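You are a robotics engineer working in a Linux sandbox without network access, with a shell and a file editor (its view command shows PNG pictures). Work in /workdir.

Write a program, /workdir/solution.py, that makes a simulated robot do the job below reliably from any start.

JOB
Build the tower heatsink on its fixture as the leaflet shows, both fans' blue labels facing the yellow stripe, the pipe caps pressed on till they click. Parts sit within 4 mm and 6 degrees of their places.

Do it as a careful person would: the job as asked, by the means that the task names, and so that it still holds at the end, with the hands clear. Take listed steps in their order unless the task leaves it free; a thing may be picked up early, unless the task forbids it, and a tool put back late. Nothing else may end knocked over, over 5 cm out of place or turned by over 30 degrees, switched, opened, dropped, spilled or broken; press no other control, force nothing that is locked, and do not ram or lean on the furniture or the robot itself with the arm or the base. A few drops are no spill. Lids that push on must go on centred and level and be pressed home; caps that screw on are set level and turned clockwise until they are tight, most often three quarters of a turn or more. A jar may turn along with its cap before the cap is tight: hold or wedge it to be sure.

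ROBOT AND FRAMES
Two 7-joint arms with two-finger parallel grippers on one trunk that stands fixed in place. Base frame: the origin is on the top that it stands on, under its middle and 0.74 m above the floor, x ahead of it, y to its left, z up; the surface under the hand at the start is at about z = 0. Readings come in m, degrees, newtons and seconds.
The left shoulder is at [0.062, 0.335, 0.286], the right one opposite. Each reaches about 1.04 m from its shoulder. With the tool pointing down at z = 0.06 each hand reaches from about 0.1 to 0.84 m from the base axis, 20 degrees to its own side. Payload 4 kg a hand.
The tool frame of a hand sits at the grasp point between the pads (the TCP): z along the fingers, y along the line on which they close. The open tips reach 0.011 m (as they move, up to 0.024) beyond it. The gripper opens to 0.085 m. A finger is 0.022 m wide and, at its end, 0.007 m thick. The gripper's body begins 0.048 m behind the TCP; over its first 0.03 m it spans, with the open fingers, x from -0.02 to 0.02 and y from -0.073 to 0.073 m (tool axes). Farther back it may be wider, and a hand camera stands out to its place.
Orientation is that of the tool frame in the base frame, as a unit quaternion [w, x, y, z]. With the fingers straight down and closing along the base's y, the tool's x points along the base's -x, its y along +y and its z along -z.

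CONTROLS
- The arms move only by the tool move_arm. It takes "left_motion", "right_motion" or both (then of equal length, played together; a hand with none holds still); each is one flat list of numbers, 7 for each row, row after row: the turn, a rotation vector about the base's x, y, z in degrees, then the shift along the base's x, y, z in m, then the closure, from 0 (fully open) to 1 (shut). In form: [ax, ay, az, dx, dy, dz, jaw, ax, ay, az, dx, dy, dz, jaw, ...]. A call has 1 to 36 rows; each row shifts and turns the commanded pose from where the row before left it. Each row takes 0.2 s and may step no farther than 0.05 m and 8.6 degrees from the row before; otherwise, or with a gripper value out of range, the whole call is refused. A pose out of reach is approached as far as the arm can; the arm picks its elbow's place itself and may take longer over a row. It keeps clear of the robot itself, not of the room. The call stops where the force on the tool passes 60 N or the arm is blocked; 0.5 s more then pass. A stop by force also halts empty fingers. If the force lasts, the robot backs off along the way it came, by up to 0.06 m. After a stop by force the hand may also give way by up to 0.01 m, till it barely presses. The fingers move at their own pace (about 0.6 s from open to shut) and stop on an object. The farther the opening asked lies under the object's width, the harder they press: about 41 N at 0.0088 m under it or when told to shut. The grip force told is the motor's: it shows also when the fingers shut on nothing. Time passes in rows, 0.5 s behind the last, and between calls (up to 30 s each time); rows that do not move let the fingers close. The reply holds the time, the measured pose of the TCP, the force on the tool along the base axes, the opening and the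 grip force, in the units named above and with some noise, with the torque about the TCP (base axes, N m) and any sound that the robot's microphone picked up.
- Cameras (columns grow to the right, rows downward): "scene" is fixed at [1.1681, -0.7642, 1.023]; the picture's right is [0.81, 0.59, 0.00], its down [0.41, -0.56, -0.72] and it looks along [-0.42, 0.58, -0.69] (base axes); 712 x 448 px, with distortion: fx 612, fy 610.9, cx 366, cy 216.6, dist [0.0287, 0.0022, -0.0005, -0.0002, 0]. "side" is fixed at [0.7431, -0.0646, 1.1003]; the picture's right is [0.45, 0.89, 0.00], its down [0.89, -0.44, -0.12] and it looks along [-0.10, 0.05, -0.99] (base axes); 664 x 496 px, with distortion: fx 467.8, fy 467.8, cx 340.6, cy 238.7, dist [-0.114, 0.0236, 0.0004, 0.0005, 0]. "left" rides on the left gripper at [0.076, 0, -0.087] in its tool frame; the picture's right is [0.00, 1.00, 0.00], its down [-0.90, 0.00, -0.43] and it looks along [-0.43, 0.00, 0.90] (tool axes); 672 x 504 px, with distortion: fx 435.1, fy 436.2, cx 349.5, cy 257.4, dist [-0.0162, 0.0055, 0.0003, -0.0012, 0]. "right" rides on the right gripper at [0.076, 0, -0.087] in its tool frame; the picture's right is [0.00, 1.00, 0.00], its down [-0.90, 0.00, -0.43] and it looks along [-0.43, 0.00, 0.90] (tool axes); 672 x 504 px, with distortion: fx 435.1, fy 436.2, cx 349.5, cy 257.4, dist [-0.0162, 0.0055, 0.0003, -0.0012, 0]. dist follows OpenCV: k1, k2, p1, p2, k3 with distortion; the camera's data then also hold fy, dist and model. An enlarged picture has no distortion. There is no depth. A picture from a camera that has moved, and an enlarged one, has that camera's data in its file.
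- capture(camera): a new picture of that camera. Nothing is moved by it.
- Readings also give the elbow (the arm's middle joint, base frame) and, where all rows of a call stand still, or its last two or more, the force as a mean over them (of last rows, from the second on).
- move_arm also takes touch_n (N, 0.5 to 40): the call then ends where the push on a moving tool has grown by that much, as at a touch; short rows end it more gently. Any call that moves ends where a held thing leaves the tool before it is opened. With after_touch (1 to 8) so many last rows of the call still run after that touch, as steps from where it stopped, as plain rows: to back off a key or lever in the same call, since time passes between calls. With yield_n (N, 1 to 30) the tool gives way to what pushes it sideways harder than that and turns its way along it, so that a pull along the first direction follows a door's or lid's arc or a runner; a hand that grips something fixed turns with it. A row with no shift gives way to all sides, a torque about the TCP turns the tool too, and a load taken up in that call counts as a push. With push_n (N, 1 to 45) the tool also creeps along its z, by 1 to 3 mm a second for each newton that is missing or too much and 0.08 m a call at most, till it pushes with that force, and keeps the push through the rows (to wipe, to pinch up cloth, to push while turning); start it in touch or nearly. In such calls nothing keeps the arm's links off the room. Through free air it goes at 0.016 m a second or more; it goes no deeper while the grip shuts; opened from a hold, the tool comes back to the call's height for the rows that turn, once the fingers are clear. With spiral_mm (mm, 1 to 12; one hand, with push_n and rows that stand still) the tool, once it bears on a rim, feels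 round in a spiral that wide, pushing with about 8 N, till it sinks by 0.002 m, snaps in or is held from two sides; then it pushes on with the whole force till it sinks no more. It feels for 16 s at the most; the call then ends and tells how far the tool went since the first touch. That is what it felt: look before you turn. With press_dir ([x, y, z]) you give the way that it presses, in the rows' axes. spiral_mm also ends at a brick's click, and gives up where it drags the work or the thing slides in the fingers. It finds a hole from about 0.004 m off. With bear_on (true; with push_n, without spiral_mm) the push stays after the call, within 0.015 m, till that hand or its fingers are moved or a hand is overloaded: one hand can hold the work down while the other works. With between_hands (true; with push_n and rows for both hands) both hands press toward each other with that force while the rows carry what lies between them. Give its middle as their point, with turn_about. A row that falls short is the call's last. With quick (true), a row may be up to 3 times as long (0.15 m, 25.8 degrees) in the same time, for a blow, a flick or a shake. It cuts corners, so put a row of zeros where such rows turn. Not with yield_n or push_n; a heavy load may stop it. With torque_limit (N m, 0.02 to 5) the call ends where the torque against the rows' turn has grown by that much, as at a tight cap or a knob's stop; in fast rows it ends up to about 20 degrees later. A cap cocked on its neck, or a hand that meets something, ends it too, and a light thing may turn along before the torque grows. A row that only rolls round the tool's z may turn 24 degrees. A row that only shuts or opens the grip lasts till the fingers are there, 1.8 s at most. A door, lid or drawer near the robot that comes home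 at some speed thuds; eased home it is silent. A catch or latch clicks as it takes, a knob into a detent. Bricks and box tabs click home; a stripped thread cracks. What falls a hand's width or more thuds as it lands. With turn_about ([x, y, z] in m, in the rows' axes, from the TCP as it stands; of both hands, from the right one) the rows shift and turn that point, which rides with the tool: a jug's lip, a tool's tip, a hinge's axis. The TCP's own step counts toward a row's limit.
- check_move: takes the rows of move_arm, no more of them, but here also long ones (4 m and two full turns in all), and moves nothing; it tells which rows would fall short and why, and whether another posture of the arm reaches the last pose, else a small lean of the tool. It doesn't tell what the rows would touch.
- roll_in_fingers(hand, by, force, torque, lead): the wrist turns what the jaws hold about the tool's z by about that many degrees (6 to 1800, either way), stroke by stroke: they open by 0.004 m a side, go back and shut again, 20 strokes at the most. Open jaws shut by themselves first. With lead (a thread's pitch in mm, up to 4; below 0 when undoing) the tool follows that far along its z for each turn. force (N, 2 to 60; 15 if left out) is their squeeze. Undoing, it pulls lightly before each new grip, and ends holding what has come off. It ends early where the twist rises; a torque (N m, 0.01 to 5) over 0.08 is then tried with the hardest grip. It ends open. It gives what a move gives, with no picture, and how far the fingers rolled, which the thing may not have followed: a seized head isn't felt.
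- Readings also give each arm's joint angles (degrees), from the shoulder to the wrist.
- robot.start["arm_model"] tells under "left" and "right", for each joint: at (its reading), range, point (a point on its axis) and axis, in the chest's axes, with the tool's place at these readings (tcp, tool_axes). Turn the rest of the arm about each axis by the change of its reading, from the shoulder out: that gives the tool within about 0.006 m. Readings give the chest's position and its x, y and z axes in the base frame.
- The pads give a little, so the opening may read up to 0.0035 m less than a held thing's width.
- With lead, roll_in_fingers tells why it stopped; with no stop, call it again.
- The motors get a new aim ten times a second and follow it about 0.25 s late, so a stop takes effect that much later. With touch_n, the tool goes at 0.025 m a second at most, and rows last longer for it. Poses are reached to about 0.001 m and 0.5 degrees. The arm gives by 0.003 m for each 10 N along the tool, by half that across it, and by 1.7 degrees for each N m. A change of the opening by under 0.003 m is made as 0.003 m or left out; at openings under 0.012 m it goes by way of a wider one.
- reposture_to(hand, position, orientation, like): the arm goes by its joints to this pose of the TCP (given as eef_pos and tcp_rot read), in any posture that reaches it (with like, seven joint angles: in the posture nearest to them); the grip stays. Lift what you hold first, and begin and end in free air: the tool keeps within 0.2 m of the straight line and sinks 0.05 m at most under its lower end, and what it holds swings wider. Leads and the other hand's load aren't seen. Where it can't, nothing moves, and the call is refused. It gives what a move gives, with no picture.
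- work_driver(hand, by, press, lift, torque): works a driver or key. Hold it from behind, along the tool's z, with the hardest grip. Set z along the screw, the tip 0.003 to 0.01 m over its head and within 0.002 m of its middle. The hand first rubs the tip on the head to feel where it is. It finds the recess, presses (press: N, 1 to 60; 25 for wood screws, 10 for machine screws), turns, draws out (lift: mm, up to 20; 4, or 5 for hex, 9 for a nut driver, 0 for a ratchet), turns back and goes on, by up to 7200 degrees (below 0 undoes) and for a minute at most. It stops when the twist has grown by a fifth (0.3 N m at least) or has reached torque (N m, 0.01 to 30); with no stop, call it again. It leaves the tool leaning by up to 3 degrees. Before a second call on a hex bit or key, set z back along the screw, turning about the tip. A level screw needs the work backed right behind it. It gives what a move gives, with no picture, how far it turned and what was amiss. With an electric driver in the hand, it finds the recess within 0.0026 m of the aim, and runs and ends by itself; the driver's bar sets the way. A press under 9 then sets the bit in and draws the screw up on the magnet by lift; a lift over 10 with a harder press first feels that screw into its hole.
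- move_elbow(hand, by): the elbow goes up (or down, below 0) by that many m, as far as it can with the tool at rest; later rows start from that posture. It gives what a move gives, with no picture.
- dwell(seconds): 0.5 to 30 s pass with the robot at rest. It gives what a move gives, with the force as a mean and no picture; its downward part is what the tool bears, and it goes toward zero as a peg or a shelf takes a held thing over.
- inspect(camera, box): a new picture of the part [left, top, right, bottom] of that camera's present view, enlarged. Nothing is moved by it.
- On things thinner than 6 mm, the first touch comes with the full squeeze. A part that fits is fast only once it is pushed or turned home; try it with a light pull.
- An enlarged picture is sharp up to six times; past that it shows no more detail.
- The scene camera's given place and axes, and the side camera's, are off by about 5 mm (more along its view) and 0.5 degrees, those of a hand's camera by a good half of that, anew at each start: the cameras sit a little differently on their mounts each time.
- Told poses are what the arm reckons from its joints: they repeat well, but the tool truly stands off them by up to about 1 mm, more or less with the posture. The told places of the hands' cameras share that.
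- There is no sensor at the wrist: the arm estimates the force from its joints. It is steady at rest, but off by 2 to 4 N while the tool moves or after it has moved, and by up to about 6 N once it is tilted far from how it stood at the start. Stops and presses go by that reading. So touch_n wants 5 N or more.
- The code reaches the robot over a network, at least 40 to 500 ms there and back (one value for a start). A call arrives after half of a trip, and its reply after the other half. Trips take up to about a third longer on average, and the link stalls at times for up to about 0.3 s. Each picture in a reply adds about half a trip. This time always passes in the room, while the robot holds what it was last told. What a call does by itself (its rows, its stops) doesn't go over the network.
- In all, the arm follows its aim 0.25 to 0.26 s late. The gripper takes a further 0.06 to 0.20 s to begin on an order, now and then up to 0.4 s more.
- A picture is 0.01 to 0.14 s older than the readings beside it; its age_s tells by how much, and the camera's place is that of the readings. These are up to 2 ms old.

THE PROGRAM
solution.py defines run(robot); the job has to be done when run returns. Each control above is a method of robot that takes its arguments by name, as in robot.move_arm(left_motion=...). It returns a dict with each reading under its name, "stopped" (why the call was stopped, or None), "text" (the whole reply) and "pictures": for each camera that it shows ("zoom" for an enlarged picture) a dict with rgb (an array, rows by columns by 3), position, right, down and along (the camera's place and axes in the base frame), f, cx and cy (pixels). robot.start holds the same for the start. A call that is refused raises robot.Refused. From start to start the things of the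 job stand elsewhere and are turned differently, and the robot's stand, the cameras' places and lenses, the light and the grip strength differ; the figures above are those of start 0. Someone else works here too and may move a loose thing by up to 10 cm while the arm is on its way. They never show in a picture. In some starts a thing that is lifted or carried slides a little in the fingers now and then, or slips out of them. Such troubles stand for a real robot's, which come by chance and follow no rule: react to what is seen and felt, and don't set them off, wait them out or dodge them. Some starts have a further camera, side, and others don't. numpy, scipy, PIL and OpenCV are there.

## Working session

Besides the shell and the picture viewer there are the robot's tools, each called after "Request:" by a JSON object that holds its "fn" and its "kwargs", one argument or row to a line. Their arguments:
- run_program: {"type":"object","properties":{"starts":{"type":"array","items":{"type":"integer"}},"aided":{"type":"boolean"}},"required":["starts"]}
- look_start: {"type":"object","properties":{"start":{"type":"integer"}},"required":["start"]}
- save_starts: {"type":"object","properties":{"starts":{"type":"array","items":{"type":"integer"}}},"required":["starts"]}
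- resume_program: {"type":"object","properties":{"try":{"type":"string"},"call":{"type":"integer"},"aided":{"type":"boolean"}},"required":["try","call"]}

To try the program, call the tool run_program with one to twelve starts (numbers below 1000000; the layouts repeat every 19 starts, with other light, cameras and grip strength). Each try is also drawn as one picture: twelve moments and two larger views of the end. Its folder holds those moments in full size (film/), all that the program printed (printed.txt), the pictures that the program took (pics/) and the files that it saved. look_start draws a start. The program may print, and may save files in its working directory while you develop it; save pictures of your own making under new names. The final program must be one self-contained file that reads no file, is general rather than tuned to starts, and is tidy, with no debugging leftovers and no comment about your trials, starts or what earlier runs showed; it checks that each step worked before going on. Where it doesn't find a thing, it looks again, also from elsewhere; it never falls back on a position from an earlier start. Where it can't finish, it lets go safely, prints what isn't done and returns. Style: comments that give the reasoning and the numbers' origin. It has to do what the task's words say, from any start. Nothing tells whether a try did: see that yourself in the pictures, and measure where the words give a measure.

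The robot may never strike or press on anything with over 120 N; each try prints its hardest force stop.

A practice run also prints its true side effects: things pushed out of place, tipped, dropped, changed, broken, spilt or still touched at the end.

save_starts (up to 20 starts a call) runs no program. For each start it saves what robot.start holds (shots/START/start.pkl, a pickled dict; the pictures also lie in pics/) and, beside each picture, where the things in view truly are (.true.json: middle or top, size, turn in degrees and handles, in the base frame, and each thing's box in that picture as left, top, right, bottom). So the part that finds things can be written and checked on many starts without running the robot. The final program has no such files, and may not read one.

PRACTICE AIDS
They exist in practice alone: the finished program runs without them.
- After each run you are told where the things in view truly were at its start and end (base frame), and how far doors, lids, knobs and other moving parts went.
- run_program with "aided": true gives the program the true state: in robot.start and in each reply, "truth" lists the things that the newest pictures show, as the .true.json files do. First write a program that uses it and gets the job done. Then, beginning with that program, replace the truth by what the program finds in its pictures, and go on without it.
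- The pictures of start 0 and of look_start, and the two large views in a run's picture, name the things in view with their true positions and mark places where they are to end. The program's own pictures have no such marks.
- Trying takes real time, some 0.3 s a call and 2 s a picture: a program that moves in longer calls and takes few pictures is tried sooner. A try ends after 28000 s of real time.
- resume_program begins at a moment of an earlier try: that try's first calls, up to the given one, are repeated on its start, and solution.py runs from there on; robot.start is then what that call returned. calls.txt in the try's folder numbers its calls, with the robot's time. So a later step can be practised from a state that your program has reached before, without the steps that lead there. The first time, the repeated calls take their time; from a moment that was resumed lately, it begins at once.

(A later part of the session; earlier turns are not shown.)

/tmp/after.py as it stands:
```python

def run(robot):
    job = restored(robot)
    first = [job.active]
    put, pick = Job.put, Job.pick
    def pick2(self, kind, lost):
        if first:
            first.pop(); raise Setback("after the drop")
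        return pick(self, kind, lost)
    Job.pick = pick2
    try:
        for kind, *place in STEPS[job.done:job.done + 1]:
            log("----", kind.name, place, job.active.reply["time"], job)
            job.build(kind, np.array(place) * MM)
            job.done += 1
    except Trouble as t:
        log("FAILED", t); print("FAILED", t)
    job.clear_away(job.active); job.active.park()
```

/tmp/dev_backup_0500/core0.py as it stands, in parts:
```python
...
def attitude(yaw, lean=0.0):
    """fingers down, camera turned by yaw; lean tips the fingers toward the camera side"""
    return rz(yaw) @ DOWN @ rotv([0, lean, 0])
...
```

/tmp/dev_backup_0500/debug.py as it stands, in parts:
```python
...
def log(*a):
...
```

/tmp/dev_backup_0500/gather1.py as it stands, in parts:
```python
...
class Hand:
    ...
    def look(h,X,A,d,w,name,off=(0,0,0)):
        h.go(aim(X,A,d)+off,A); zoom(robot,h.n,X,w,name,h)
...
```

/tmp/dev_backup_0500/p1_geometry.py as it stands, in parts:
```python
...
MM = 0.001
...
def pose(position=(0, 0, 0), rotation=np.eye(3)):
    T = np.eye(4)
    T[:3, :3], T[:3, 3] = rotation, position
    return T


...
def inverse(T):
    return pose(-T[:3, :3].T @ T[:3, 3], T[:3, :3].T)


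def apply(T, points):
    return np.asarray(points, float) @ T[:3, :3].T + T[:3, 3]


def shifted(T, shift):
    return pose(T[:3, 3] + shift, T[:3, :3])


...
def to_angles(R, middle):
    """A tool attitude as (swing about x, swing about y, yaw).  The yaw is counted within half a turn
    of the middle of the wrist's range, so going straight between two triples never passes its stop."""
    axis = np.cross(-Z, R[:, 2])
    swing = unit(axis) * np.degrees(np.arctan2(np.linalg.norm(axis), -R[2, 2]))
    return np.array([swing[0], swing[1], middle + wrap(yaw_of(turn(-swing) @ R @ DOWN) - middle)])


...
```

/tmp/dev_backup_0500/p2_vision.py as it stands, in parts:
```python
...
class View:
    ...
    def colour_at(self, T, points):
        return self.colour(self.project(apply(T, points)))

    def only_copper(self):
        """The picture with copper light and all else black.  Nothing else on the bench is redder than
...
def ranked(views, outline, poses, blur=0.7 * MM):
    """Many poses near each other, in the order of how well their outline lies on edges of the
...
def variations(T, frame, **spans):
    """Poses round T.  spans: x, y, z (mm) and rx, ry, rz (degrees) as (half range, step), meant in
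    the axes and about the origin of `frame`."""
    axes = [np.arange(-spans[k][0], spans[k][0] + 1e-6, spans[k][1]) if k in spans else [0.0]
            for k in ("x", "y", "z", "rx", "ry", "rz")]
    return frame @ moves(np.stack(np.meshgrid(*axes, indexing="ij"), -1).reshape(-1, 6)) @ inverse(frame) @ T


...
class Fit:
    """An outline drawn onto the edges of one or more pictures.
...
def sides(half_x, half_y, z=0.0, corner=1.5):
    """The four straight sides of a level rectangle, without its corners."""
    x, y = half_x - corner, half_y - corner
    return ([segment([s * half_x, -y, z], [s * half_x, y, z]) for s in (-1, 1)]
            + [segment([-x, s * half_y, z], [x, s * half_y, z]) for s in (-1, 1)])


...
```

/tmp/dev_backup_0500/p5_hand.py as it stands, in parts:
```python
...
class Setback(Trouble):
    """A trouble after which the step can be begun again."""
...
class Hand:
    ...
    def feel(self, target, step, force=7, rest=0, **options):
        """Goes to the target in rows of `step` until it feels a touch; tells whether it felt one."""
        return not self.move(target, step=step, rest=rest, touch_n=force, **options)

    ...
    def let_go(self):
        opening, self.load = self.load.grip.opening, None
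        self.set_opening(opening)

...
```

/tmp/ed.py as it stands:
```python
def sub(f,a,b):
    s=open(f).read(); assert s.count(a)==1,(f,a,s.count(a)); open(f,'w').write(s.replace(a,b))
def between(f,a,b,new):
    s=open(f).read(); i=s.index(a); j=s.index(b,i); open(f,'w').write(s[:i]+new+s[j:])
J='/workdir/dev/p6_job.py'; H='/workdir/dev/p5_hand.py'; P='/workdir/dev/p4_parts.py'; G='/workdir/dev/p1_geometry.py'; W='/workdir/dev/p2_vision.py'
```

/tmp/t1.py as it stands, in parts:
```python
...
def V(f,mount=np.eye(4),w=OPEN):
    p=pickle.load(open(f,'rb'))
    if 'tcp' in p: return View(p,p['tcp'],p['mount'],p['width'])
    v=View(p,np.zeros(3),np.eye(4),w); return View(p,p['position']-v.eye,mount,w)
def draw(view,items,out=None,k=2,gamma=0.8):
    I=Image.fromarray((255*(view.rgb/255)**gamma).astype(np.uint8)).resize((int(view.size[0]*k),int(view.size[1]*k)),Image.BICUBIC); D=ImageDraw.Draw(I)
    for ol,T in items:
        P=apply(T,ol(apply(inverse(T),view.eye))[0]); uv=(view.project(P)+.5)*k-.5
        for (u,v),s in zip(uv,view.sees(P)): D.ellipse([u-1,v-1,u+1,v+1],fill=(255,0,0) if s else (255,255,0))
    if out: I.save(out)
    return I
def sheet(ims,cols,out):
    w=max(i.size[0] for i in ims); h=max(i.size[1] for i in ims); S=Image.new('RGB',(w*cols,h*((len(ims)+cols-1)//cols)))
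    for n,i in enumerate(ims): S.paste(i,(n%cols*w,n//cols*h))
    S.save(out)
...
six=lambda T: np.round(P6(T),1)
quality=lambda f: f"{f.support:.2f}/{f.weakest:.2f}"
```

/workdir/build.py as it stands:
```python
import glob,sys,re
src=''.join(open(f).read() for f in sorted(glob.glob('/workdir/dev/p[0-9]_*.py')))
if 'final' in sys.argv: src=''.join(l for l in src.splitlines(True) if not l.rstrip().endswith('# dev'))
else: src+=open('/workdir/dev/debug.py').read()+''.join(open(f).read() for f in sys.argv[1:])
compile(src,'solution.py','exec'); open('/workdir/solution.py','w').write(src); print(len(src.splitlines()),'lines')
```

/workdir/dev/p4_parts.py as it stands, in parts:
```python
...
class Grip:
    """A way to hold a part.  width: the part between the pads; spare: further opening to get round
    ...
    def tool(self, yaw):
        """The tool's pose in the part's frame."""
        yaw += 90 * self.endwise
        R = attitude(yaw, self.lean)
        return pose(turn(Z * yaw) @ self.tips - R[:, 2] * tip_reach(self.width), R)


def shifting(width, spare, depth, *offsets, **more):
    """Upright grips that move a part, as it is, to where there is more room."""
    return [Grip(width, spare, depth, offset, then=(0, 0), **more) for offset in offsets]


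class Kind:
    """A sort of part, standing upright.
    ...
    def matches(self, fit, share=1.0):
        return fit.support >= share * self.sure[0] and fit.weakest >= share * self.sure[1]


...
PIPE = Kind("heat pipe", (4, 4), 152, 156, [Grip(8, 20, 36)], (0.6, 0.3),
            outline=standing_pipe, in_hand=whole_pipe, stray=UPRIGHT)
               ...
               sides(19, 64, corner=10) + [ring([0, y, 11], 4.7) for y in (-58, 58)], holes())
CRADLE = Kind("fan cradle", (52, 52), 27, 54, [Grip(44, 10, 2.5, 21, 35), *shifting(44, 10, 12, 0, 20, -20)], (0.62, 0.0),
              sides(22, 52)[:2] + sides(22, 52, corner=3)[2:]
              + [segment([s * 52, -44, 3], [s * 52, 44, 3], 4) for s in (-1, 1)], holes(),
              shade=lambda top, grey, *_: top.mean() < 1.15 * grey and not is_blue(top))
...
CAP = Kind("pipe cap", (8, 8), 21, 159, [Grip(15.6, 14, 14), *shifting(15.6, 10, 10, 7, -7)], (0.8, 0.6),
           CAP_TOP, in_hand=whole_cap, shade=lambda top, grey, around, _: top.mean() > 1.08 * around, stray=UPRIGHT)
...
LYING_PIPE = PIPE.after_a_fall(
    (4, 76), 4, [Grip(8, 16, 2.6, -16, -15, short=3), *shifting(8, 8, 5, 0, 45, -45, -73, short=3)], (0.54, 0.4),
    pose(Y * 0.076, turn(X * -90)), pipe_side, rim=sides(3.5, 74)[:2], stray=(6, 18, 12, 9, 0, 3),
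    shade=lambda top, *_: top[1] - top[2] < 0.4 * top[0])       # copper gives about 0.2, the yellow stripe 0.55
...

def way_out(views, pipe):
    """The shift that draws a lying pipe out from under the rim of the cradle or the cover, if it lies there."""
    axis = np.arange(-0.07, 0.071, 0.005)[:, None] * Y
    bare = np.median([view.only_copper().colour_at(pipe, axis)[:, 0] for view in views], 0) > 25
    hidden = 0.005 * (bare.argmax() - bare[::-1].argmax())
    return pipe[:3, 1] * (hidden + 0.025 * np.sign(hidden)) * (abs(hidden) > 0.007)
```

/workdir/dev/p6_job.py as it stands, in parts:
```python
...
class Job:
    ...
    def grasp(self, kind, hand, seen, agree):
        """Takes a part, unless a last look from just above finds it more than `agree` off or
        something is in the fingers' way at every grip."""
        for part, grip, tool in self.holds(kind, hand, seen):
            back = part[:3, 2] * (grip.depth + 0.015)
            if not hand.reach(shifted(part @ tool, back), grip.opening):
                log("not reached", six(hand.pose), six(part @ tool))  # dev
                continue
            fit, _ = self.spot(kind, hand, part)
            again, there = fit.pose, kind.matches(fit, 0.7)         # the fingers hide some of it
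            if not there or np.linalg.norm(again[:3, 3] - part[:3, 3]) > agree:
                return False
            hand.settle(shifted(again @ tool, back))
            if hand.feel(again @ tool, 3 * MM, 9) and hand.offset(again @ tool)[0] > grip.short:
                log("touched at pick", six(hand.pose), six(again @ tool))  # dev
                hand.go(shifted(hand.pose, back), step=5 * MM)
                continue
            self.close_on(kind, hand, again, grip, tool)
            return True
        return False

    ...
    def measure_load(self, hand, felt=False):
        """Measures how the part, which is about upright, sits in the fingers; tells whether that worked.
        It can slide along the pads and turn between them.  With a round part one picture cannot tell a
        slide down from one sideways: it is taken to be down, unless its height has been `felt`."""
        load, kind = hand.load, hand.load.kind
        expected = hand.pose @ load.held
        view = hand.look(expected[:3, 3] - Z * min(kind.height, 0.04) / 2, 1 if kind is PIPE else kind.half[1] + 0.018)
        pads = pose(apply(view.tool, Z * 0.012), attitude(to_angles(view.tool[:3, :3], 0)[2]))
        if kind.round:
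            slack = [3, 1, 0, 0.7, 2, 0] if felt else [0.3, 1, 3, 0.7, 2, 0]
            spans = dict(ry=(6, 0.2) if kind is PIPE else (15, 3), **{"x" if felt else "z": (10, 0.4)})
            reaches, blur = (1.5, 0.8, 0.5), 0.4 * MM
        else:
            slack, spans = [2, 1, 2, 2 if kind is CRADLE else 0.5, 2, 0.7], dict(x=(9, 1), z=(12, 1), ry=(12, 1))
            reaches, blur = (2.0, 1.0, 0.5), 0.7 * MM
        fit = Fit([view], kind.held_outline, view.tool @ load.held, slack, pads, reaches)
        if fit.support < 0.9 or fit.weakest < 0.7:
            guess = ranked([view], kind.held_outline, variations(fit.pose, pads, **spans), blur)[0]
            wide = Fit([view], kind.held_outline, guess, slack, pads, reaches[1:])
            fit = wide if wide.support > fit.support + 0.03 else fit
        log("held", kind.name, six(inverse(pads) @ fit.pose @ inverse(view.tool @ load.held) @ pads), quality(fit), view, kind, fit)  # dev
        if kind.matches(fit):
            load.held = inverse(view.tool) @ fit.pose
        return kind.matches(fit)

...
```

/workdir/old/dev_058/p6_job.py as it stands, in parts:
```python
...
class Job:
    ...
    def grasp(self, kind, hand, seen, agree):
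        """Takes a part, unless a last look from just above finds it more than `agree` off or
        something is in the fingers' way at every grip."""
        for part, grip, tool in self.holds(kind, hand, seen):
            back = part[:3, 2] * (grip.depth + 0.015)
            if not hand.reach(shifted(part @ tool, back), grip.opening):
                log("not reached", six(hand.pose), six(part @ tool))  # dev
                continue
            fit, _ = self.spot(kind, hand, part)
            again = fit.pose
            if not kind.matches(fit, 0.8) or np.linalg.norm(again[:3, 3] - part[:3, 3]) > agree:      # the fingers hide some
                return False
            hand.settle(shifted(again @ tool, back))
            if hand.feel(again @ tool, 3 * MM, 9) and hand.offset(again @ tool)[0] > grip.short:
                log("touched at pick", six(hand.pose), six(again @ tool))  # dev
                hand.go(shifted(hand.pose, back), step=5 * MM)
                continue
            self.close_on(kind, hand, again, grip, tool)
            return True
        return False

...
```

```bash
cd /workdir && grep -v "^      mv" runs/083_start126/log.txt | grep -v "^survey" | head -40 | cut -c1-220; ls runs/083_start126 | head -80; sed -n 1,200p dev/debug.py
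```

```text
---- pipe cap [0, 11, 0] 1451.6
TROUBLE after the drop [551.9  11.5 249.2 127.1 127.1  -0.4]
seated pipe cap [-2.2  4.1 -0.   0.   0.   0. ] q 0.35/0.20 #1
seated pipe cap [ 4.  -2.2 -0.   0.   0.   0. ] q 0.22/0.00 #2
seated pipe cap [-1.9  4.1 -0.   0.   0.   0. ] q 0.32/0.10 #3
sift pipe cap [8. 8.] [615.4  73.9  27.    0.    0.    0. ] [620.4  81.6 -19.8   0.    0.    0. ] q 0.38/0.40 #5
sift pipe cap [8. 8.] [ 553.3 -155.    27.     0.     0.     0. ] [ 552.7 -161.5   13.1    0.     0.     0. ] q 0.28/0.10 #6
sift pipe cap [8. 8.] [491.7  75.8  27.    0.    0.    0. ] [483.6  80.5 -17.    0.    0.    0. ] q 0.25/0.20 #7
sift pipe cap [8. 8.] [670.2 127.3  27.    0.    0.    0. ] [660.4 116.7  65.1   0.    0.    0. ] q 0.25/0.20 #8
sift pipe cap [ 7.8 10.5] [674.2 136.4  13.8   0.    0.  179.5] [675.1 137.6   9.8   0.4  15.6 175.9] q 0.50/0.17 #9
sift pipe cap [ 7.8 10.5] [ 556.  -158.1   13.9    0.     0.    90.3] [ 568.  -157.4   16.8    2.2   -2.4  -88.5] q 0.32/0.00 #10
sift pipe cap [ 7.8 10.5] [ 570.3 -161.9   13.8   -0.    -0.    90. ] [ 558.3 -156.8   18.2   10.1  -10.5  -84.5] q 0.34/0.03 #11
sift pipe cap [8. 8.] [ 551.3 -157.3   27.     0.     0.     0. ] [ 550.9 -166.5    4.7    0.     0.     0. ] q 0.30/0.00 #12
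sift pipe cap [8. 8.] [613.2  71.9  39.    0.    0.    0. ] [618.   77.7   0.4   0.    0.    0. ] q 0.47/0.40 #13
sift pipe cap [8. 8.] [493.7  74.6  39.    0.    0.    0. ] [486.7  80.2  -0.3   0.    0.    0. ] q 0.30/0.30 #14
sift pipe cap [ 7.8 10.5] [542.1 -17.4 157.4  -0.   -0.   -0.2] [541.  -16.5 145.3  15.3   0.4  -1.1] q 0.33/0.03 #15
sift pipe cap [ 7.8 10.5] [ 558.9 -100.   157.4   -0.    -0.    89.5] [558.5 -96.6 166.3  -0.5  -0.5  90. ] q 0.36/0.22 #16
sift pipe cap [8. 8.] [561.4 -23.1 170.5   0.    0.    0. ] [561.2 -22.7 175.6   0.    0.    0. ] q 1.00/1.00 #17
sift pipe cap [8. 8.] [562.5 -39.7 170.5   0.    0.    0. ] [561.2 -22.6 176.    0.    0.    0. ] q 1.00/1.00 #18
askew pipe cap False [561.4 -23.1 170.5   0.    0.    0. ] 3 [561.2 -23.  175.    0.    0.    0. ] q 1.00/1.00 #21
close pipe cap [561.1 -23.3 175.    0.    0.    0. ] q 1.00/1.00 #22
held pipe cap [ 0.1  0.1  1.8 -0.   0.9 -0. ] q 0.71/0.50 #23
held pipe cap [ 0.1  0.1  1.8 -0.   1.1 -0. ] q 0.68/0.40 #24
TROUBLE the pipe cap could not be made out in the fingers [521.9   9.7 234.3 127.3 127.3  -0.2]
close pipe cap [ 560.6 -164.5   27.     0.     0.   -90. ] q 0.23/0.20 #26
askew pipe cap False [ 554.2 -156.4   27.     0.     0.     0. ] 3 [ 552.2 -159.4    4.9    0.     0.     0. ] q 0.12/0.03 #29
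sift pipe cap [8. 8.] [ 569.8 -157.5   27.     0.     0.     0. ] [ 570.  -153.    37.5    0.     0.     0. ] q 0.28/0.30 #30
sift pipe cap [8. 8.] [491.3 -69.7  27.    0.    0.    0. ] [497.5 -66.6  58.4   0.    0.    0. ] q 0.28/0.20 #31
sift pipe cap [ 7.8 10.5] [ 553.5 -163.1   13.8   -0.    -0.    91.7] [ 558.2 -164.4   -3.1   12.6  -12.6  -84.1] q 0.30/0.00 #32
sift pipe cap [8. 8.] [ 552.1 -159.2   27.     0.     0.     0. ] [ 550.4 -169.1   -4.8    0.     0.     0. ] q 0.29/0.10 #33
sift pipe cap [8. 8.] [494.  -68.3  39.    0.    0.    0. ] [499.8 -65.4  70.2   0.    0.    0. ] q 0.45/0.30 #34
sift pipe cap [8. 8.] [591. -67.  39.   0.   0.   0.] [611.9 -67.3  53.4   0.    0.    0. ] q 0.33/0.20 #35
sift pipe cap [ 7.8 10.5] [584.8 -58.  157.2   0.    0.   90.6] [582.5 -44.1 140.6  -0.3  -0.3  90.9] q 0.33/0.00 #36
sift pipe cap [ 7.8 10.5] [519.9 -59.2 157.3   0.    0.   91.2] [518.2 -43.4 161.8  12.5 -11.9 -87.2] q 0.34/0.00 #37
sift pipe cap [8. 8.] [593.6 -55.8 170.5   0.    0.    0. ] [598.7 -57.9 134.1   0.    0.    0. ] q 0.30/0.20 #38
sift pipe cap [8. 8.] [564.6 -41.3 170.5   0.    0.    0. ] [551.4 -34.9 130.3   0.    0.    0. ] q 0.25/0.00 #39
close pipe cap [ 636.2 -330.5   27.     0.     0.     0. ] q 1.00/1.00 #41
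close pipe cap [ 635.9 -330.5   27.     0.     0.     0. ] q 1.00/1.00 #42
held pipe cap [ 0.   0.   0.2  0.   0.2 -0. ] q 1.00/1.00 #43
entry False 6.2 [-1.1 -1.5 -1.8]
calls.txt
film
film.png
log.txt
o001_seated.jpg
o002_seated.jpg
o003_seated.jpg
o005_sift.jpg
o006_sift.jpg
o007_sift.jpg
o008_sift.jpg
o009_sift.jpg
o010_sift.jpg
o011_sift.jpg
o012_sift.jpg
o013_sift.jpg
o014_sift.jpg
o015_sift.jpg
o016_sift.jpg
o017_sift.jpg
o018_sift.jpg
o021_askew.jpg
o022_close.jpg
o023_held.jpg
o024_held.jpg
o026_close.jpg
o029_askew.jpg
o030_sift.jpg
o031_sift.jpg
o032_sift.jpg
o033_sift.jpg
o034_sift.jpg
o035_sift.jpg
o036_sift.jpg
o037_sift.jpg
o038_sift.jpg
o039_sift.jpg
o041_close.jpg
o042_close.jpg
o043_held.jpg
o044_seated.jpg
pics
printed.txt
solution.py
state.pkl
v001.pkl
v002.pkl
v003.pkl
v004.pkl
v005.pkl
v006.pkl
v007.pkl
v008.pkl
v009.pkl
v010.pkl
v011.pkl
v012.pkl
v013.pkl
v014.pkl
v015.pkl
v016.pkl
v017.pkl
v018.pkl
v019.pkl
v020.pkl
v021.pkl
v022.pkl
v023.pkl
v024.pkl
v025.pkl
v026.pkl
v027.pkl
v028.pkl
v029.pkl
v030.pkl
v031.pkl
v032.pkl
v033.pkl
v034.pkl
v035.pkl


import pickle
from PIL import Image, ImageDraw
np.set_printoptions(suppress=True, precision=2, linewidth=200)
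_N = [0]; _S = []
def six(T): return np.round(np.concatenate([T[:3, 3] * 1e3, turn_vector(T[:3, :3])]), 1)
def quality(f): return f"q {f.support:.2f}/{f.weakest:.2f}"
def log(*a):
    a = list(a)
    if a and isinstance(a[-1], Job):
        j = a.pop(); _S.append(dict(time=a[-1], mounts={h.name: h.mount.tolist() for h in j.tower}, tower={h.name: T.tolist() for h, T in j.tower.items()}, active=j.active.name))
        pickle.dump(_S, open("state.pkl", "wb"))
    if a and isinstance(a[-1], Fit):
        fit, kind, view = a.pop(), a.pop(), a.pop()
        I = Image.fromarray((255 * (view.rgb / 255) ** 0.8).astype(np.uint8)); D = ImageDraw.Draw(I)
        P = apply(fit.pose, fit.outline(apply(inverse(fit.pose), view.eye))[0])
        for (u, v), s in zip(view.project(P), view.sees(P)): D.rectangle([u - .5, v - .5, u + .5, v + .5], fill=(255, 0, 0) if s else (255, 255, 0))
        I.save(f"o{_N[0]:03d}_{a[0]}.jpg", quality=88); a.append(f"#{_N[0]}")
    with open("log.txt", "a") as f: print(*a, file=f)
def log_move(h, options):
    r = h.reply
    extra = [l[:260] for l in r["text"].split("\n") if not l.startswith(("left_", "right_", "time", "chest", "left joints", "right joints"))]
    with open("log.txt", "a") as f:
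        print("      mv", h.name[0], r["time"], h.reading("eef_pos") * 1e3, "d", np.round((h.pose[:3, 3] - h.aim[:3, 3]) * 1e3, 1), "F", h.reading("force"), "w", round(h.width * 1e3, 1),
              "q", np.round(h.reading("joint angles")).astype(int), options or "", extra or "", file=f)
def log_picture(h, p):
    _N[0] += 1
    pickle.dump(dict(p, tcp=h.pose[:3, 3], mount=h.mount, width=h.width), open(f"v{_N[0]:03d}.pkl", "wb"))
```

```bash
cd /workdir && cat > /tmp/c83.py <<'EOF'
exec(open('/tmp/t1.py').read())
ims=[]
for n in (23,24,43):
    view=V(f'runs/083_start126/v{n:03d}.pkl')
    kind=CAP; grip=CAP.grips[0]
    yaw=to_angles(view.tool[:3,:3],0)[2]
    held=inverse(grip.tool(yaw))
    pads = pose(apply(view.tool, Z * 0.012), attitude(yaw))
    g=view.tool@held
    for spans,slack in ((dict(ry=(15,3),z=(10,.4)),[0.3,1,3,.7,2,0]),(dict(ry=(15,3),x=(10,.4)),[3,1,0,.7,2,0]),(dict(ry=(24,3),x=(6,.4),z=(8,.4)),[2,1,3,.7,3,0]),(dict(rx=(12,3),ry=(24,3),x=(6,.5),z=(8,.5)),[2,1,3,3,3,0])):
        guess=ranked([view],kind.held_outline,variations(g,pads,**spans),0.4*MM)[0]
        f=Fit([view],kind.held_outline,guess,slack,pads,(0.8,0.5))
        print(n,list(spans),six(inverse(pads)@f.pose@inverse(g)@pads),quality(f))
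        ims.append(draw(view,[(kind.held_outline,f.pose)],k=0.7))
sheet(ims,4,'/tmp/o.png')
EOF
python3 /tmp/c83.py
```

```text
23 ['ry', 'z'] [ 0.1  0.1  4.4  0.   0.5 -0. ] 0.67/0.22
23 ['ry', 'x'] [ 2.8  0.2  0.   0.1 -0.6 -0. ] 1.00/1.00
23 ['ry', 'x', 'z'] [ 2.4  0.2  0.6  0.1 -0.6 -0. ] 1.00/1.00
23 ['rx', 'ry', 'x', 'z'] [ 2.6  0.2  0.4  0.5 -0.7 -0. ] 1.00/1.00
24 ['ry', 'z'] [ 0.1  0.1  4.4  0.1  0.6 -0. ] 0.64/0.11
24 ['ry', 'x'] [ 2.8  0.2  0.   0.1 -0.6  0. ] 1.00/1.00
24 ['ry', 'x', 'z'] [ 2.4  0.2  0.6  0.1 -0.6 -0. ] 1.00/1.00
24 ['rx', 'ry', 'x', 'z'] [ 2.6  0.2  0.4  0.5 -0.7  0. ] 1.00/1.00
43 ['ry', 'z'] [ 0.   0.1  0.4 -0.1 -0.1  0. ] 1.00/1.00
43 ['ry', 'x'] [ 0.3  0.1  0.  -0.1 -0.2  0. ] 1.00/1.00
43 ['ry', 'x', 'z'] [ 0.2  0.1  0.2 -0.1 -0.2  0. ] 1.00/1.00
43 ['rx', 'ry', 'x', 'z'] [ 0.2  0.1  0.2 -0.2 -0.2  0. ] 1.00/1.00
```

View /tmp/o.png

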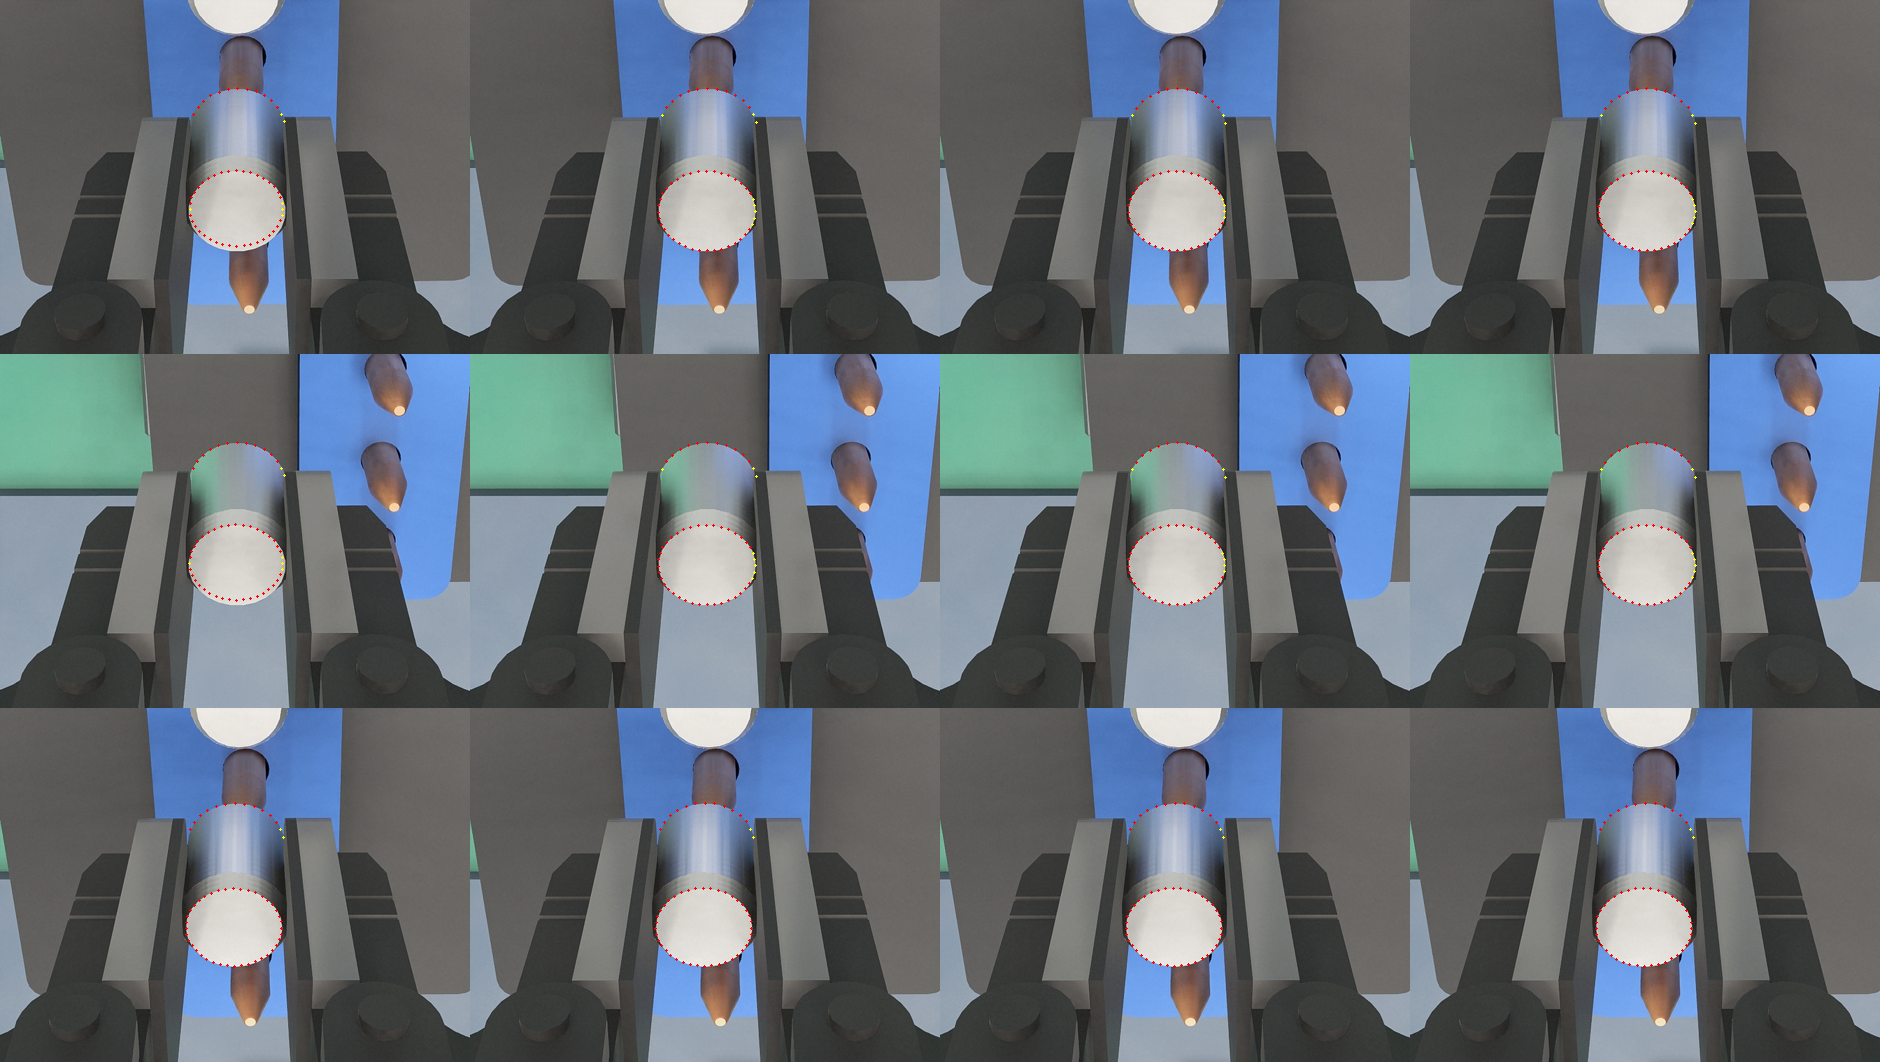

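```bash
cd /workdir && cat > /tmp/e.py <<'EOF'
exec(open('/tmp/ed.py').read())
between(J,'''        It can slide along the pads and turn between them.  With a round''','''        log("held", kind.name''','''        It can slide along the pads and turn between them.  With a round part one picture hardly tells a
        slide down from one sideways: it is taken to be down, unless its height has been `felt`."""
        load, kind = hand.load, hand.load.kind
        expected = hand.pose @ load.held
        view = hand.look(expected[:3, 3] - Z * min(kind.height, 0.04) / 2, 1 if kind is PIPE else kind.half[1] + 0.018)
        pads = pose(apply(view.tool, Z * 0.012), attitude(to_angles(view.tool[:3, :3], 0)[2]))
        if kind.round:
            tilt, slide = (6, 0.2) if kind is PIPE else (15, 3), (10, 0.4)
            down = [0.3, 1, 3, 0.7, 2, 0], dict(z=slide, ry=tilt)
            sideways = [3, 1, 0, 0.7, 2, 0], dict(x=slide, ry=tilt)
            either = [2, 1, 3, 0.7, 2, 0], dict(x=slide, z=slide, ry=tilt)      # a cap's size shows a long slide
            searches = [sideways if felt else down] + [either] * (kind is CAP)
            reaches, blur = (1.5, 0.8, 0.5), 0.4 * MM
        else:
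            searches = [([2, 1, 2, 2 if kind is CRADLE else 0.5, 2, 0.7], dict(x=(9, 1), z=(12, 1), ry=(12, 1)))]
            reaches, blur = (2.0, 1.0, 0.5), 0.7 * MM
        fit = Fit([view], kind.held_outline, view.tool @ load.held, searches[0][0], pads, reaches)
        for slack, spans in searches:
            if fit.support < 0.9 or fit.weakest < 0.7:
                guess = ranked([view], kind.held_outline, variations(fit.pose, pads, **spans), blur)[0]
                wide = Fit([view], kind.held_outline, guess, slack, pads, reaches[1:])
                fit = wide if wide.support > fit.support + 0.03 else fit
''')
sub(J,'''            again, there = fit.pose, kind.matches(fit, 0.7)         # the fingers hide some of it
''','''            again = fit.pose
            there = kind is LYING_PIPE or kind.matches(fit, 0.8)        # the fingers hide some of it, or most of a pipe
''')
EOF
python3 /tmp/e.py && grep -h "^held pipe cap" runs/0[5-8]*/log.txt | awk '{print $(NF-1)}' | sort | uniq -c | sort -k2 | head -30; grep -h "^close" runs/0[5-8]*/log.txt | awk '{k=$2" "$3; split($(NF-1),a,"/"); if (a[1]<0.65 && a[1]>0.35) print k, $(NF-1)}' | sort | uniq -c | sort -k2 | head -70
```

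```text
      1 0.68/0.40
      1 0.71/0.50
      1 0.82/0.60
      1 0.86/0.80
      2 0.94/0.90
      1 0.95/0.90
      2 0.96/0.90
      1 0.97/1.00
     11 0.98/1.00
    113 1.00/1.00
      1 base block 0.38/0.00
      1 base block 0.38/0.08
      1 base block 0.39/0.00
      1 base block 0.43/0.21
      1 base block 0.57/0.00
      1 fan cradle 0.47/0.02
      1 fan cradle 0.52/0.00
      1 fan cradle 0.58/0.25
      2 fin pack 0.58/0.00
      1 fin pack 0.59/0.00
      1 fin pack 0.60/0.12
      1 heat pipe 0.41/0.35
      1 heat pipe 0.41/0.46
      1 heat pipe 0.49/0.87
      1 heat pipe 0.53/0.31
      1 heat pipe 0.63/1.00
      1 pipe cap 0.55/0.50
      2 pipe cap 0.62/0.50
      1 spring bracket 0.52/0.25
      1 top cover 0.60/0.11
```

```bash
cd /workdir && grep -n "the fingers hide" old/final_059.py; python3 build.py dev/cases.py /tmp/after.py; awk 'length>120' solution.py | grep -v "# dev" | cut -c1-80 | head
```

```text
130:    sits on the hand; `width` is the gripper's opening, which tells what the fingers hide."""
1272:            again, there = fit.pose, kind.matches(fit, 0.8)         # the fingers hide some of it
1640 lines
CRADLE = Kind("fan cradle", (52, 52), 27, 54, [Grip(44, 10, 2.5, 21, 35), *shift
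        j = a.pop(); _S.append(dict(time=a[-1], mounts={h.name: h.mount.tolist()
        for (u, v), s in zip(view.project(P), view.sees(P)): D.rectangle([u - .5
    extra = [l[:260] for l in r["text"].split("\n") if not l.startswith(("left_"
        print("      mv", h.name[0], r["time"], h.reading("eef_pos") * 1e3, "d",
CASES = [{'time': 1126.1, 'mounts': {'left': [[0.9999979718045625, -0.0019580478
```

Request:
{"fn": "resume_program", "kwargs": {
  "try": "081_start123",
  "call": 99
}}

```text
start 123: the program ran to its end; ended at 504 s after 100 calls; force stops 0; side effects: none; picture: runs/085_start123/film.png
truly, at the start (base frame, m): base block middle [0.585, -0.195, 0.018], turned 90.0 degrees; spring bracket middle [0.51, -0.195, 0.021], turned 90.0 degrees; fan cradle middle [0.395, -0.19, 0.021], turned 90.0 degrees; tower fan middle [0.57, 0.35, 0.046], turned 90.0 degrees; tower fan middle [0.485, 0.35, 0.046], turned 90.0 degrees; fin pack middle [0.581, 0.19, 0.013], turned 90.0 degrees; fin pack middle [0.507, 0.19, 0.013], turned 90.0 degrees; fin pack middle [0.433, 0.19, 0.013], turned 90.0 degrees; fin pack middle [0.359, 0.19, 0.013], turned 90.0 degrees; fin pack middle [0.385, 0.35, 0.013], turned 90.0 degrees; top cover middle [0.41, -0.35, 0.015], turned 90.0 degrees; short heat pipe middle [0.52, -0.41, 0.082], turned 90.0 degrees; short heat pipe middle [0.52, -0.37, 0.082], turned 90.0 degrees; short heat pipe middle [0.52, -0.33, 0.082], turned 90.0 degrees; short heat pipe middle [0.52, -0.29, 0.082], turned 90.0 degrees; pipe cap middle [0.585, -0.41, 0.017], turned 90.0 degrees
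truly, at the end (base frame, m): base block middle [0.5, 0.0, 0.03], turned 90.0 degrees; spring bracket middle [0.51, -0.195, 0.021], turned 90.0 degrees; fan cradle middle [0.397, -0.191, 0.021], turned 93.0 degrees; tower fan middle [0.57, 0.35, 0.046], turned 90.0 degrees; tower fan middle [0.485, 0.35, 0.046], turned 90.0 degrees; fin pack middle [0.581, 0.19, 0.013], turned 90.0 degrees; fin pack middle [0.507, 0.19, 0.013], turned 90.0 degrees; fin pack middle [0.433, 0.19, 0.013], turned 90.0 degrees; fin pack middle [0.359, 0.19, 0.013], turned 90.0 degrees; fin pack middle [0.385, 0.35, 0.013], turned 90.0 degrees; top cover middle [0.41, -0.35, 0.015], turned 90.0 degrees; short heat pipe middle [0.52, -0.41, 0.082], turned 90.0 degrees; short heat pipe middle [0.501, 0.011, 0.098], turned 82.0 degrees; short heat pipe middle [0.501, 0.033, 0.098], turned 90.0 degrees; short heat pipe middle [0.444, -0.156, 0.01], turned 1.0 degrees; pipe cap middle [0.585, -0.41, 0.017], turned 90.0 degrees
Setback: after the drop
Setback: the right hand met something on its way down
Setback: the heat pipe had to be drawn out from under another part
```

```bash
cd /workdir && grep -v "^      mv" runs/085_start123/log.txt | grep -v "^survey" | cut -c1-200 | head -60; sed -n '/def take_after_study/,/def grasp/p' dev/p6_job.py
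```

```text
---- heat pipe [0, 11, 0] 237.9
TROUBLE after the drop [ 485.6 -120.2  354.3 -127.4 -127.    -0. ]
seated heat pipe [ 0. -0.  0.  0.  0.  0.] q 0.00/0.00 #1
seated heat pipe [2.1 3.  0.  0.  0.  0. ] q 0.09/0.07 #2
seated heat pipe [-1.  -0.4  0.   0.   0.   0. ] q 0.18/0.12 #3
sift heat pipe [4. 4.] [555.4 -19.9 158.    0.    0.    0. ] [546.3   4.4 190.9   0.    0.    0. ] q 0.16/0.06 #5
sift heat pipe [ 4. 76.] [ 445.  -164.4   10.     0.     0.     1.5] [ 444.  -161.2   12.5    7.2    0.1   -0. ] q 0.71/0.50 #6
askew heat pipe True [ 445.  -164.4   10.     0.     0.     1.5] 3 [ 443.5 -159.9    8.7    0.7    0.     0.8] q 0.74/0.57 #9
not reached [ 444.5 -139.7   94.5  118.5  120.7  -14.5] [ 443.2 -138.    29.5  118.8  120.4  -14.9]
not reached [ 444.3 -156.9   95.  -126.2 -128.2   -0.5] [ 443.5 -160.2   27.7 -126.  -127.8   -0.8]
close heat pipe [ 444.1 -159.9    8.7    0.7    0.     1.3] q 0.23/0.24 #10
touched at pick [ 444.9 -160.3   43.2 -128.4  125.2    0.7] [ 444.1 -160.2   27.7 -128.3  125.5    0.8]
close heat pipe [ 443.6 -159.9    8.7    0.7    0.     0.6] q 0.16/0.24 #11
touched at pick [ 447.3 -205.6   43.4 -126.6 -127.7   -1.3] [ 444.1 -205.2   27.1 -126.3 -127.6   -0.8]
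close heat pipe [ 443.4 -159.9    8.7    0.7    0.     0.8] q 0.40/0.41 #12
way out [ -1.59 114.98   1.4 ]
TROUBLE the heat pipe had to be drawn out from under another part [ 442.8 -112.    29.9 -128.   126.2    0.5]
sift heat pipe [4. 4.] [441.4 -92.9 158.    0.    0.    0. ] [440.8 -91.5 132.6   0.    0.    0. ] q 0.60/0.59 #14
sift heat pipe [4. 4.] [441.5 -94.2 170.    0.    0.    0. ] [441.4 -92.  140.9   0.    0.    0. ] q 0.41/0.31 #15
askew heat pipe False [441.4 -92.9 158.    0.    0.    0. ] 3 [430.7 -73.1 176.6   0.    0.    0. ] q 0.24/0.13 #18
close heat pipe [ 519.4 -369.9  158.     0.     0.     0. ] q 0.93/0.89 #20
close heat pipe [ 519.5 -369.9  158.     0.     0.     0. ] q 0.96/0.89 #21
held heat pipe [-0.  -0.1 -0.4  0.1 -0.3  0. ] q 0.97/1.00 #22
entry False 6.8 [ 0.9 -1.3  2.9]
seat True -0.1 [ 2.5 -2.2  2.6] [-0.2  0.7 -0.1 -0.3  0.   0. ]
seated heat pipe [0.3 0.7 0.  0.  0.  0. ] q 0.93/0.89 #23
    def take_after_study(self, kind, hand, seen):
        """The long way, for a part that has been dropped or moved."""
        hand.withdraw(0.12, rest=0)         # before the fingers open
        part, views = self.study(kind, hand, seen)
        if kind is FAN and part is not None:
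            kind, part = self.read_fan(hand, part)
        if kind is LYING_FAN and part is not None:
            part = top_side(views, part)
            log("top side", six(part))  # dev
        if part is None or not self.grasp(kind, hand, part, 4 * MM):
            return False
        if kind is LYING_PIPE and way_out(views, part).any():
            log("way out", way_out(views, part) / MM)  # dev
            hand.feel(shifted(hand.aim, way_out(views, part) + Z * 0.002), 3 * MM, 9)
            hand.let_go()
            raise Setback("the heat pipe had to be drawn out from under another part")
        return True

    def grasp(self, kind, hand, seen, agree):
```

View /workdir/runs/085_start123/film.png

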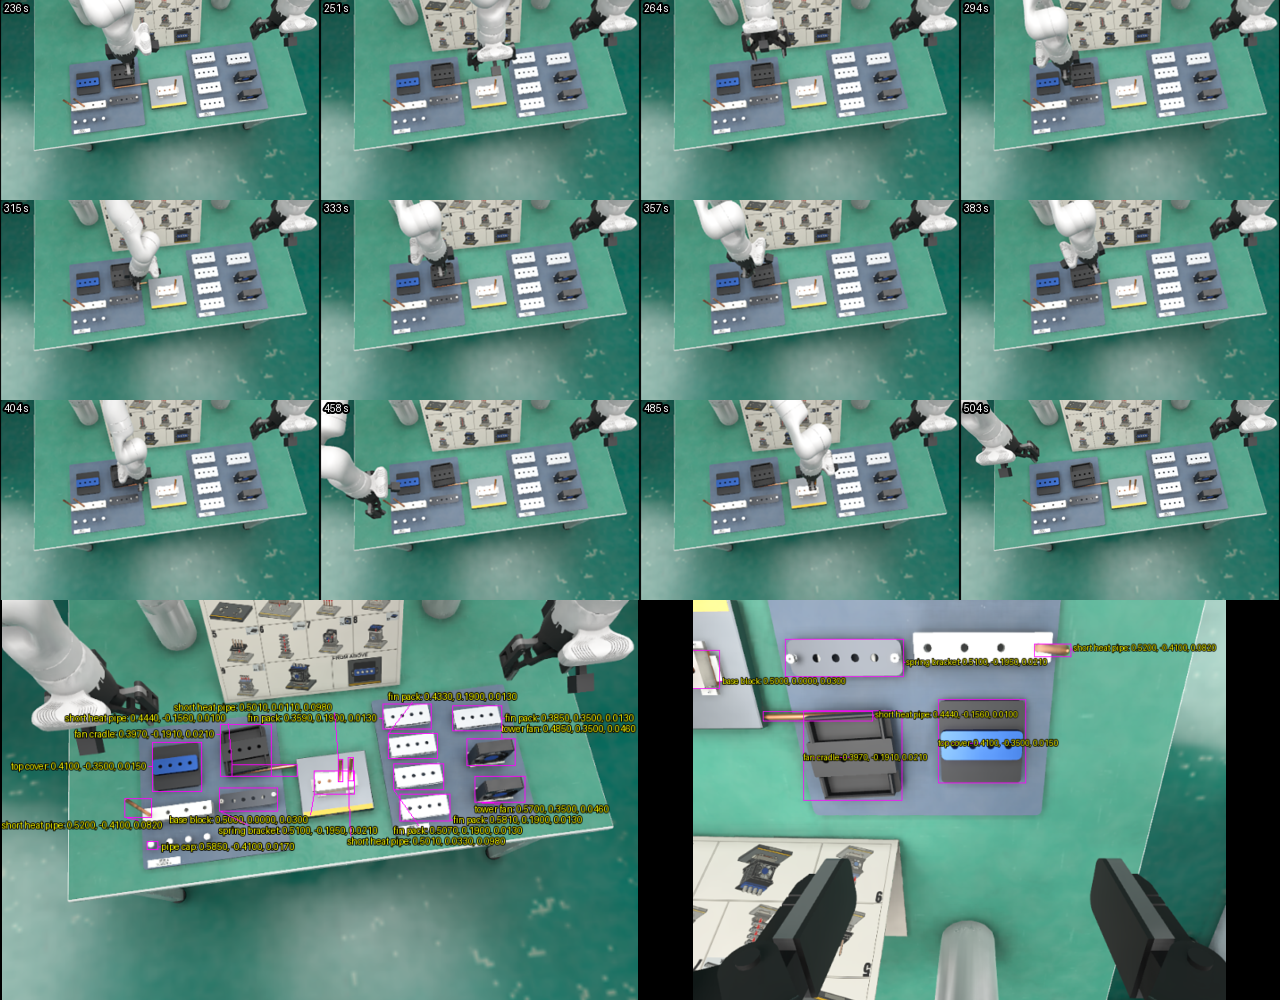

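```bash
cd /workdir && grep -n -A4 "^way out" runs/085_start123/log.txt | cut -c1-260; cat > /tmp/e.py <<'EOF'
exec(open('/tmp/ed.py').read())
s=open(P).read(); i=s.index('def way_out(views, pipe):')
open(P,'w').write(s[:i]+'''def ways_out(views, pipe):
    """Shifts that draw a lying pipe out from under the rim of the cradle or the cover, if it lies there:
    along itself, or else sideways to where it is lighter, both those parts being darker than the mat."""
    axis = np.arange(-0.07, 0.071, 0.005)[:, None] * Y
    bare = np.median([view.only_copper().colour_at(pipe, axis)[:, 0] for view in views], 0) > 25
    hidden = 0.005 * (bare.argmax() - bare[::-1].argmax())
    if abs(hidden) < 0.007:
        return []
    lighter = sum(side * np.median(view.colour_at(pipe, axis[~bare] + X * 0.025 * side))
                  for view in views for side in (-1, 1))
    return [pipe[:3, 1] * (hidden + 0.025 * np.sign(hidden)), pipe[:3, 0] * 0.025 * np.sign(lighter)]
''')
between(J,'''        if kind is LYING_PIPE and way_out(''','''            hand.let_go()
            raise Setback("the heat pipe had''','''        shifts = ways_out(views, part) if kind is LYING_PIPE else []
        if shifts:
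            log("way out", np.array(shifts) / MM)  # dev
            for shift in shifts:
                if not hand.feel(shifted(hand.aim, shift + Z * 0.002), 3 * MM, 9):
                    break
''')
sub(P,'''CRADLE = Kind("fan cradle", (52, 52), 27, 54, [Grip(44, 10, 2.5, 21, 35), *shifting(44, 10, 12, 0, 20, -20)], (0.62, 0.0),
              sides(22, 52)[:2]''','''CRADLE = Kind("fan cradle", (52, 52), 27, 54,
              [Grip(44, 10, 2.5, 21, 35), *shifting(44, 10, 12, 0, 20, -20)], (0.62, 0.0),
              sides(22, 52)[:2]''')
EOF
python3 /tmp/e.py; tail -c 300 dev/p4_parts.py | cat -A | tail -3; head -c 100 dev/p5_hand.py | cat -A; python3 build.py dev/cases.py /tmp/after.py
```

```text
63:way out [ -1.59 114.98   1.4 ]
64-      mv r 402.6 [ 443.2 -112.2   30.1] d [   2.  -112.    -1.5] F [ 0.5 -2.   5.5] w 7.5 q [  36   41   11  108  -14   33 -106] {'touch_n': 9} ["stopped in row 4 (right hand): the force on the tool changed by as much as was asked; the commanded pose now li
65-      mv r 404.4 [ 442.8 -112.    29.9] d [-0.4  0.2 -0.2] F [ 0.9 -1.7  7.7] w 16.5 q [  36   41   11  108  -14   33 -106]  
66-TROUBLE the heat pipe had to be drawn out from under another part [ 442.8 -112.    29.9 -128.   126.2    0.5]
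67-      mv r 408.3 [ 442.1 -112.2  248.6] d [-0.7 -0.2 -1.4] F [ 1.8 -0.5 -0.1] w 16.5 q [  41   21   16   93   -7   67 -112]  
    lighter = sum(side * np.median(view.colour_at(pipe, axis[~bare] + X * 0.025 * side))$
                  for view in views for side in (-1, 1))$
    return [pipe[:3, 1] * (hidden + 0.025 * np.sign(hidden)), pipe[:3, 0] * 0.025 * np.sign(lighter)]$
$
$
# ------------------------------------------------------------------ moving a hand$
$
CROSSING = 0.11649 lines
```

Request:
{"fn": "resume_program", "kwargs": {
  "try": "081_start123",
  "call": 99
}}

```text
start 123: the program ran to its end; ended at 522 s after 102 calls; force stops 0; side effects: none; picture: runs/086_start123/film.png
truly, at the start (base frame, m): base block middle [0.585, -0.195, 0.018], turned 90.0 degrees; spring bracket middle [0.51, -0.195, 0.021], turned 90.0 degrees; fan cradle middle [0.395, -0.19, 0.021], turned 90.0 degrees; tower fan middle [0.57, 0.35, 0.046], turned 90.0 degrees; tower fan middle [0.485, 0.35, 0.046], turned 90.0 degrees; fin pack middle [0.581, 0.19, 0.013], turned 90.0 degrees; fin pack middle [0.507, 0.19, 0.013], turned 90.0 degrees; fin pack middle [0.433, 0.19, 0.013], turned 90.0 degrees; fin pack middle [0.359, 0.19, 0.013], turned 90.0 degrees; fin pack middle [0.385, 0.35, 0.013], turned 90.0 degrees; top cover middle [0.41, -0.35, 0.015], turned 90.0 degrees; short heat pipe middle [0.52, -0.41, 0.082], turned 90.0 degrees; short heat pipe middle [0.52, -0.37, 0.082], turned 90.0 degrees; short heat pipe middle [0.52, -0.33, 0.082], turned 90.0 degrees; short heat pipe middle [0.52, -0.29, 0.082], turned 90.0 degrees; pipe cap middle [0.585, -0.41, 0.017], turned 90.0 degrees
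truly, at the end (base frame, m): base block middle [0.5, 0.0, 0.03], turned 90.0 degrees; spring bracket middle [0.511, -0.193, 0.021], turned 94.0 degrees; fan cradle middle [0.394, -0.192, 0.021], turned 94.0 degrees; tower fan middle [0.57, 0.35, 0.046], turned 90.0 degrees; tower fan middle [0.485, 0.35, 0.046], turned 90.0 degrees; fin pack middle [0.581, 0.19, 0.013], turned 90.0 degrees; fin pack middle [0.507, 0.19, 0.013], turned 90.0 degrees; fin pack middle [0.433, 0.19, 0.013], turned 90.0 degrees; fin pack middle [0.359, 0.19, 0.013], turned 90.0 degrees; fin pack middle [0.385, 0.35, 0.013], turned 90.0 degrees; top cover middle [0.41, -0.35, 0.015], turned 90.0 degrees; short heat pipe middle [0.52, -0.41, 0.082], turned 90.0 degrees; short heat pipe middle [0.52, -0.37, 0.082], turned 90.0 degrees; short heat pipe middle [0.501, 0.033, 0.098], turned 90.0 degrees; short heat pipe middle [0.5, 0.011, 0.098], turned -80.0 degrees; pipe cap middle [0.585, -0.41, 0.017], turned 90.0 degrees
Setback: after the drop
Setback: the right hand met something on its way down
Setback: the right hand met something on its way down
Setback: the heat pipe had to be drawn out from under another part
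```

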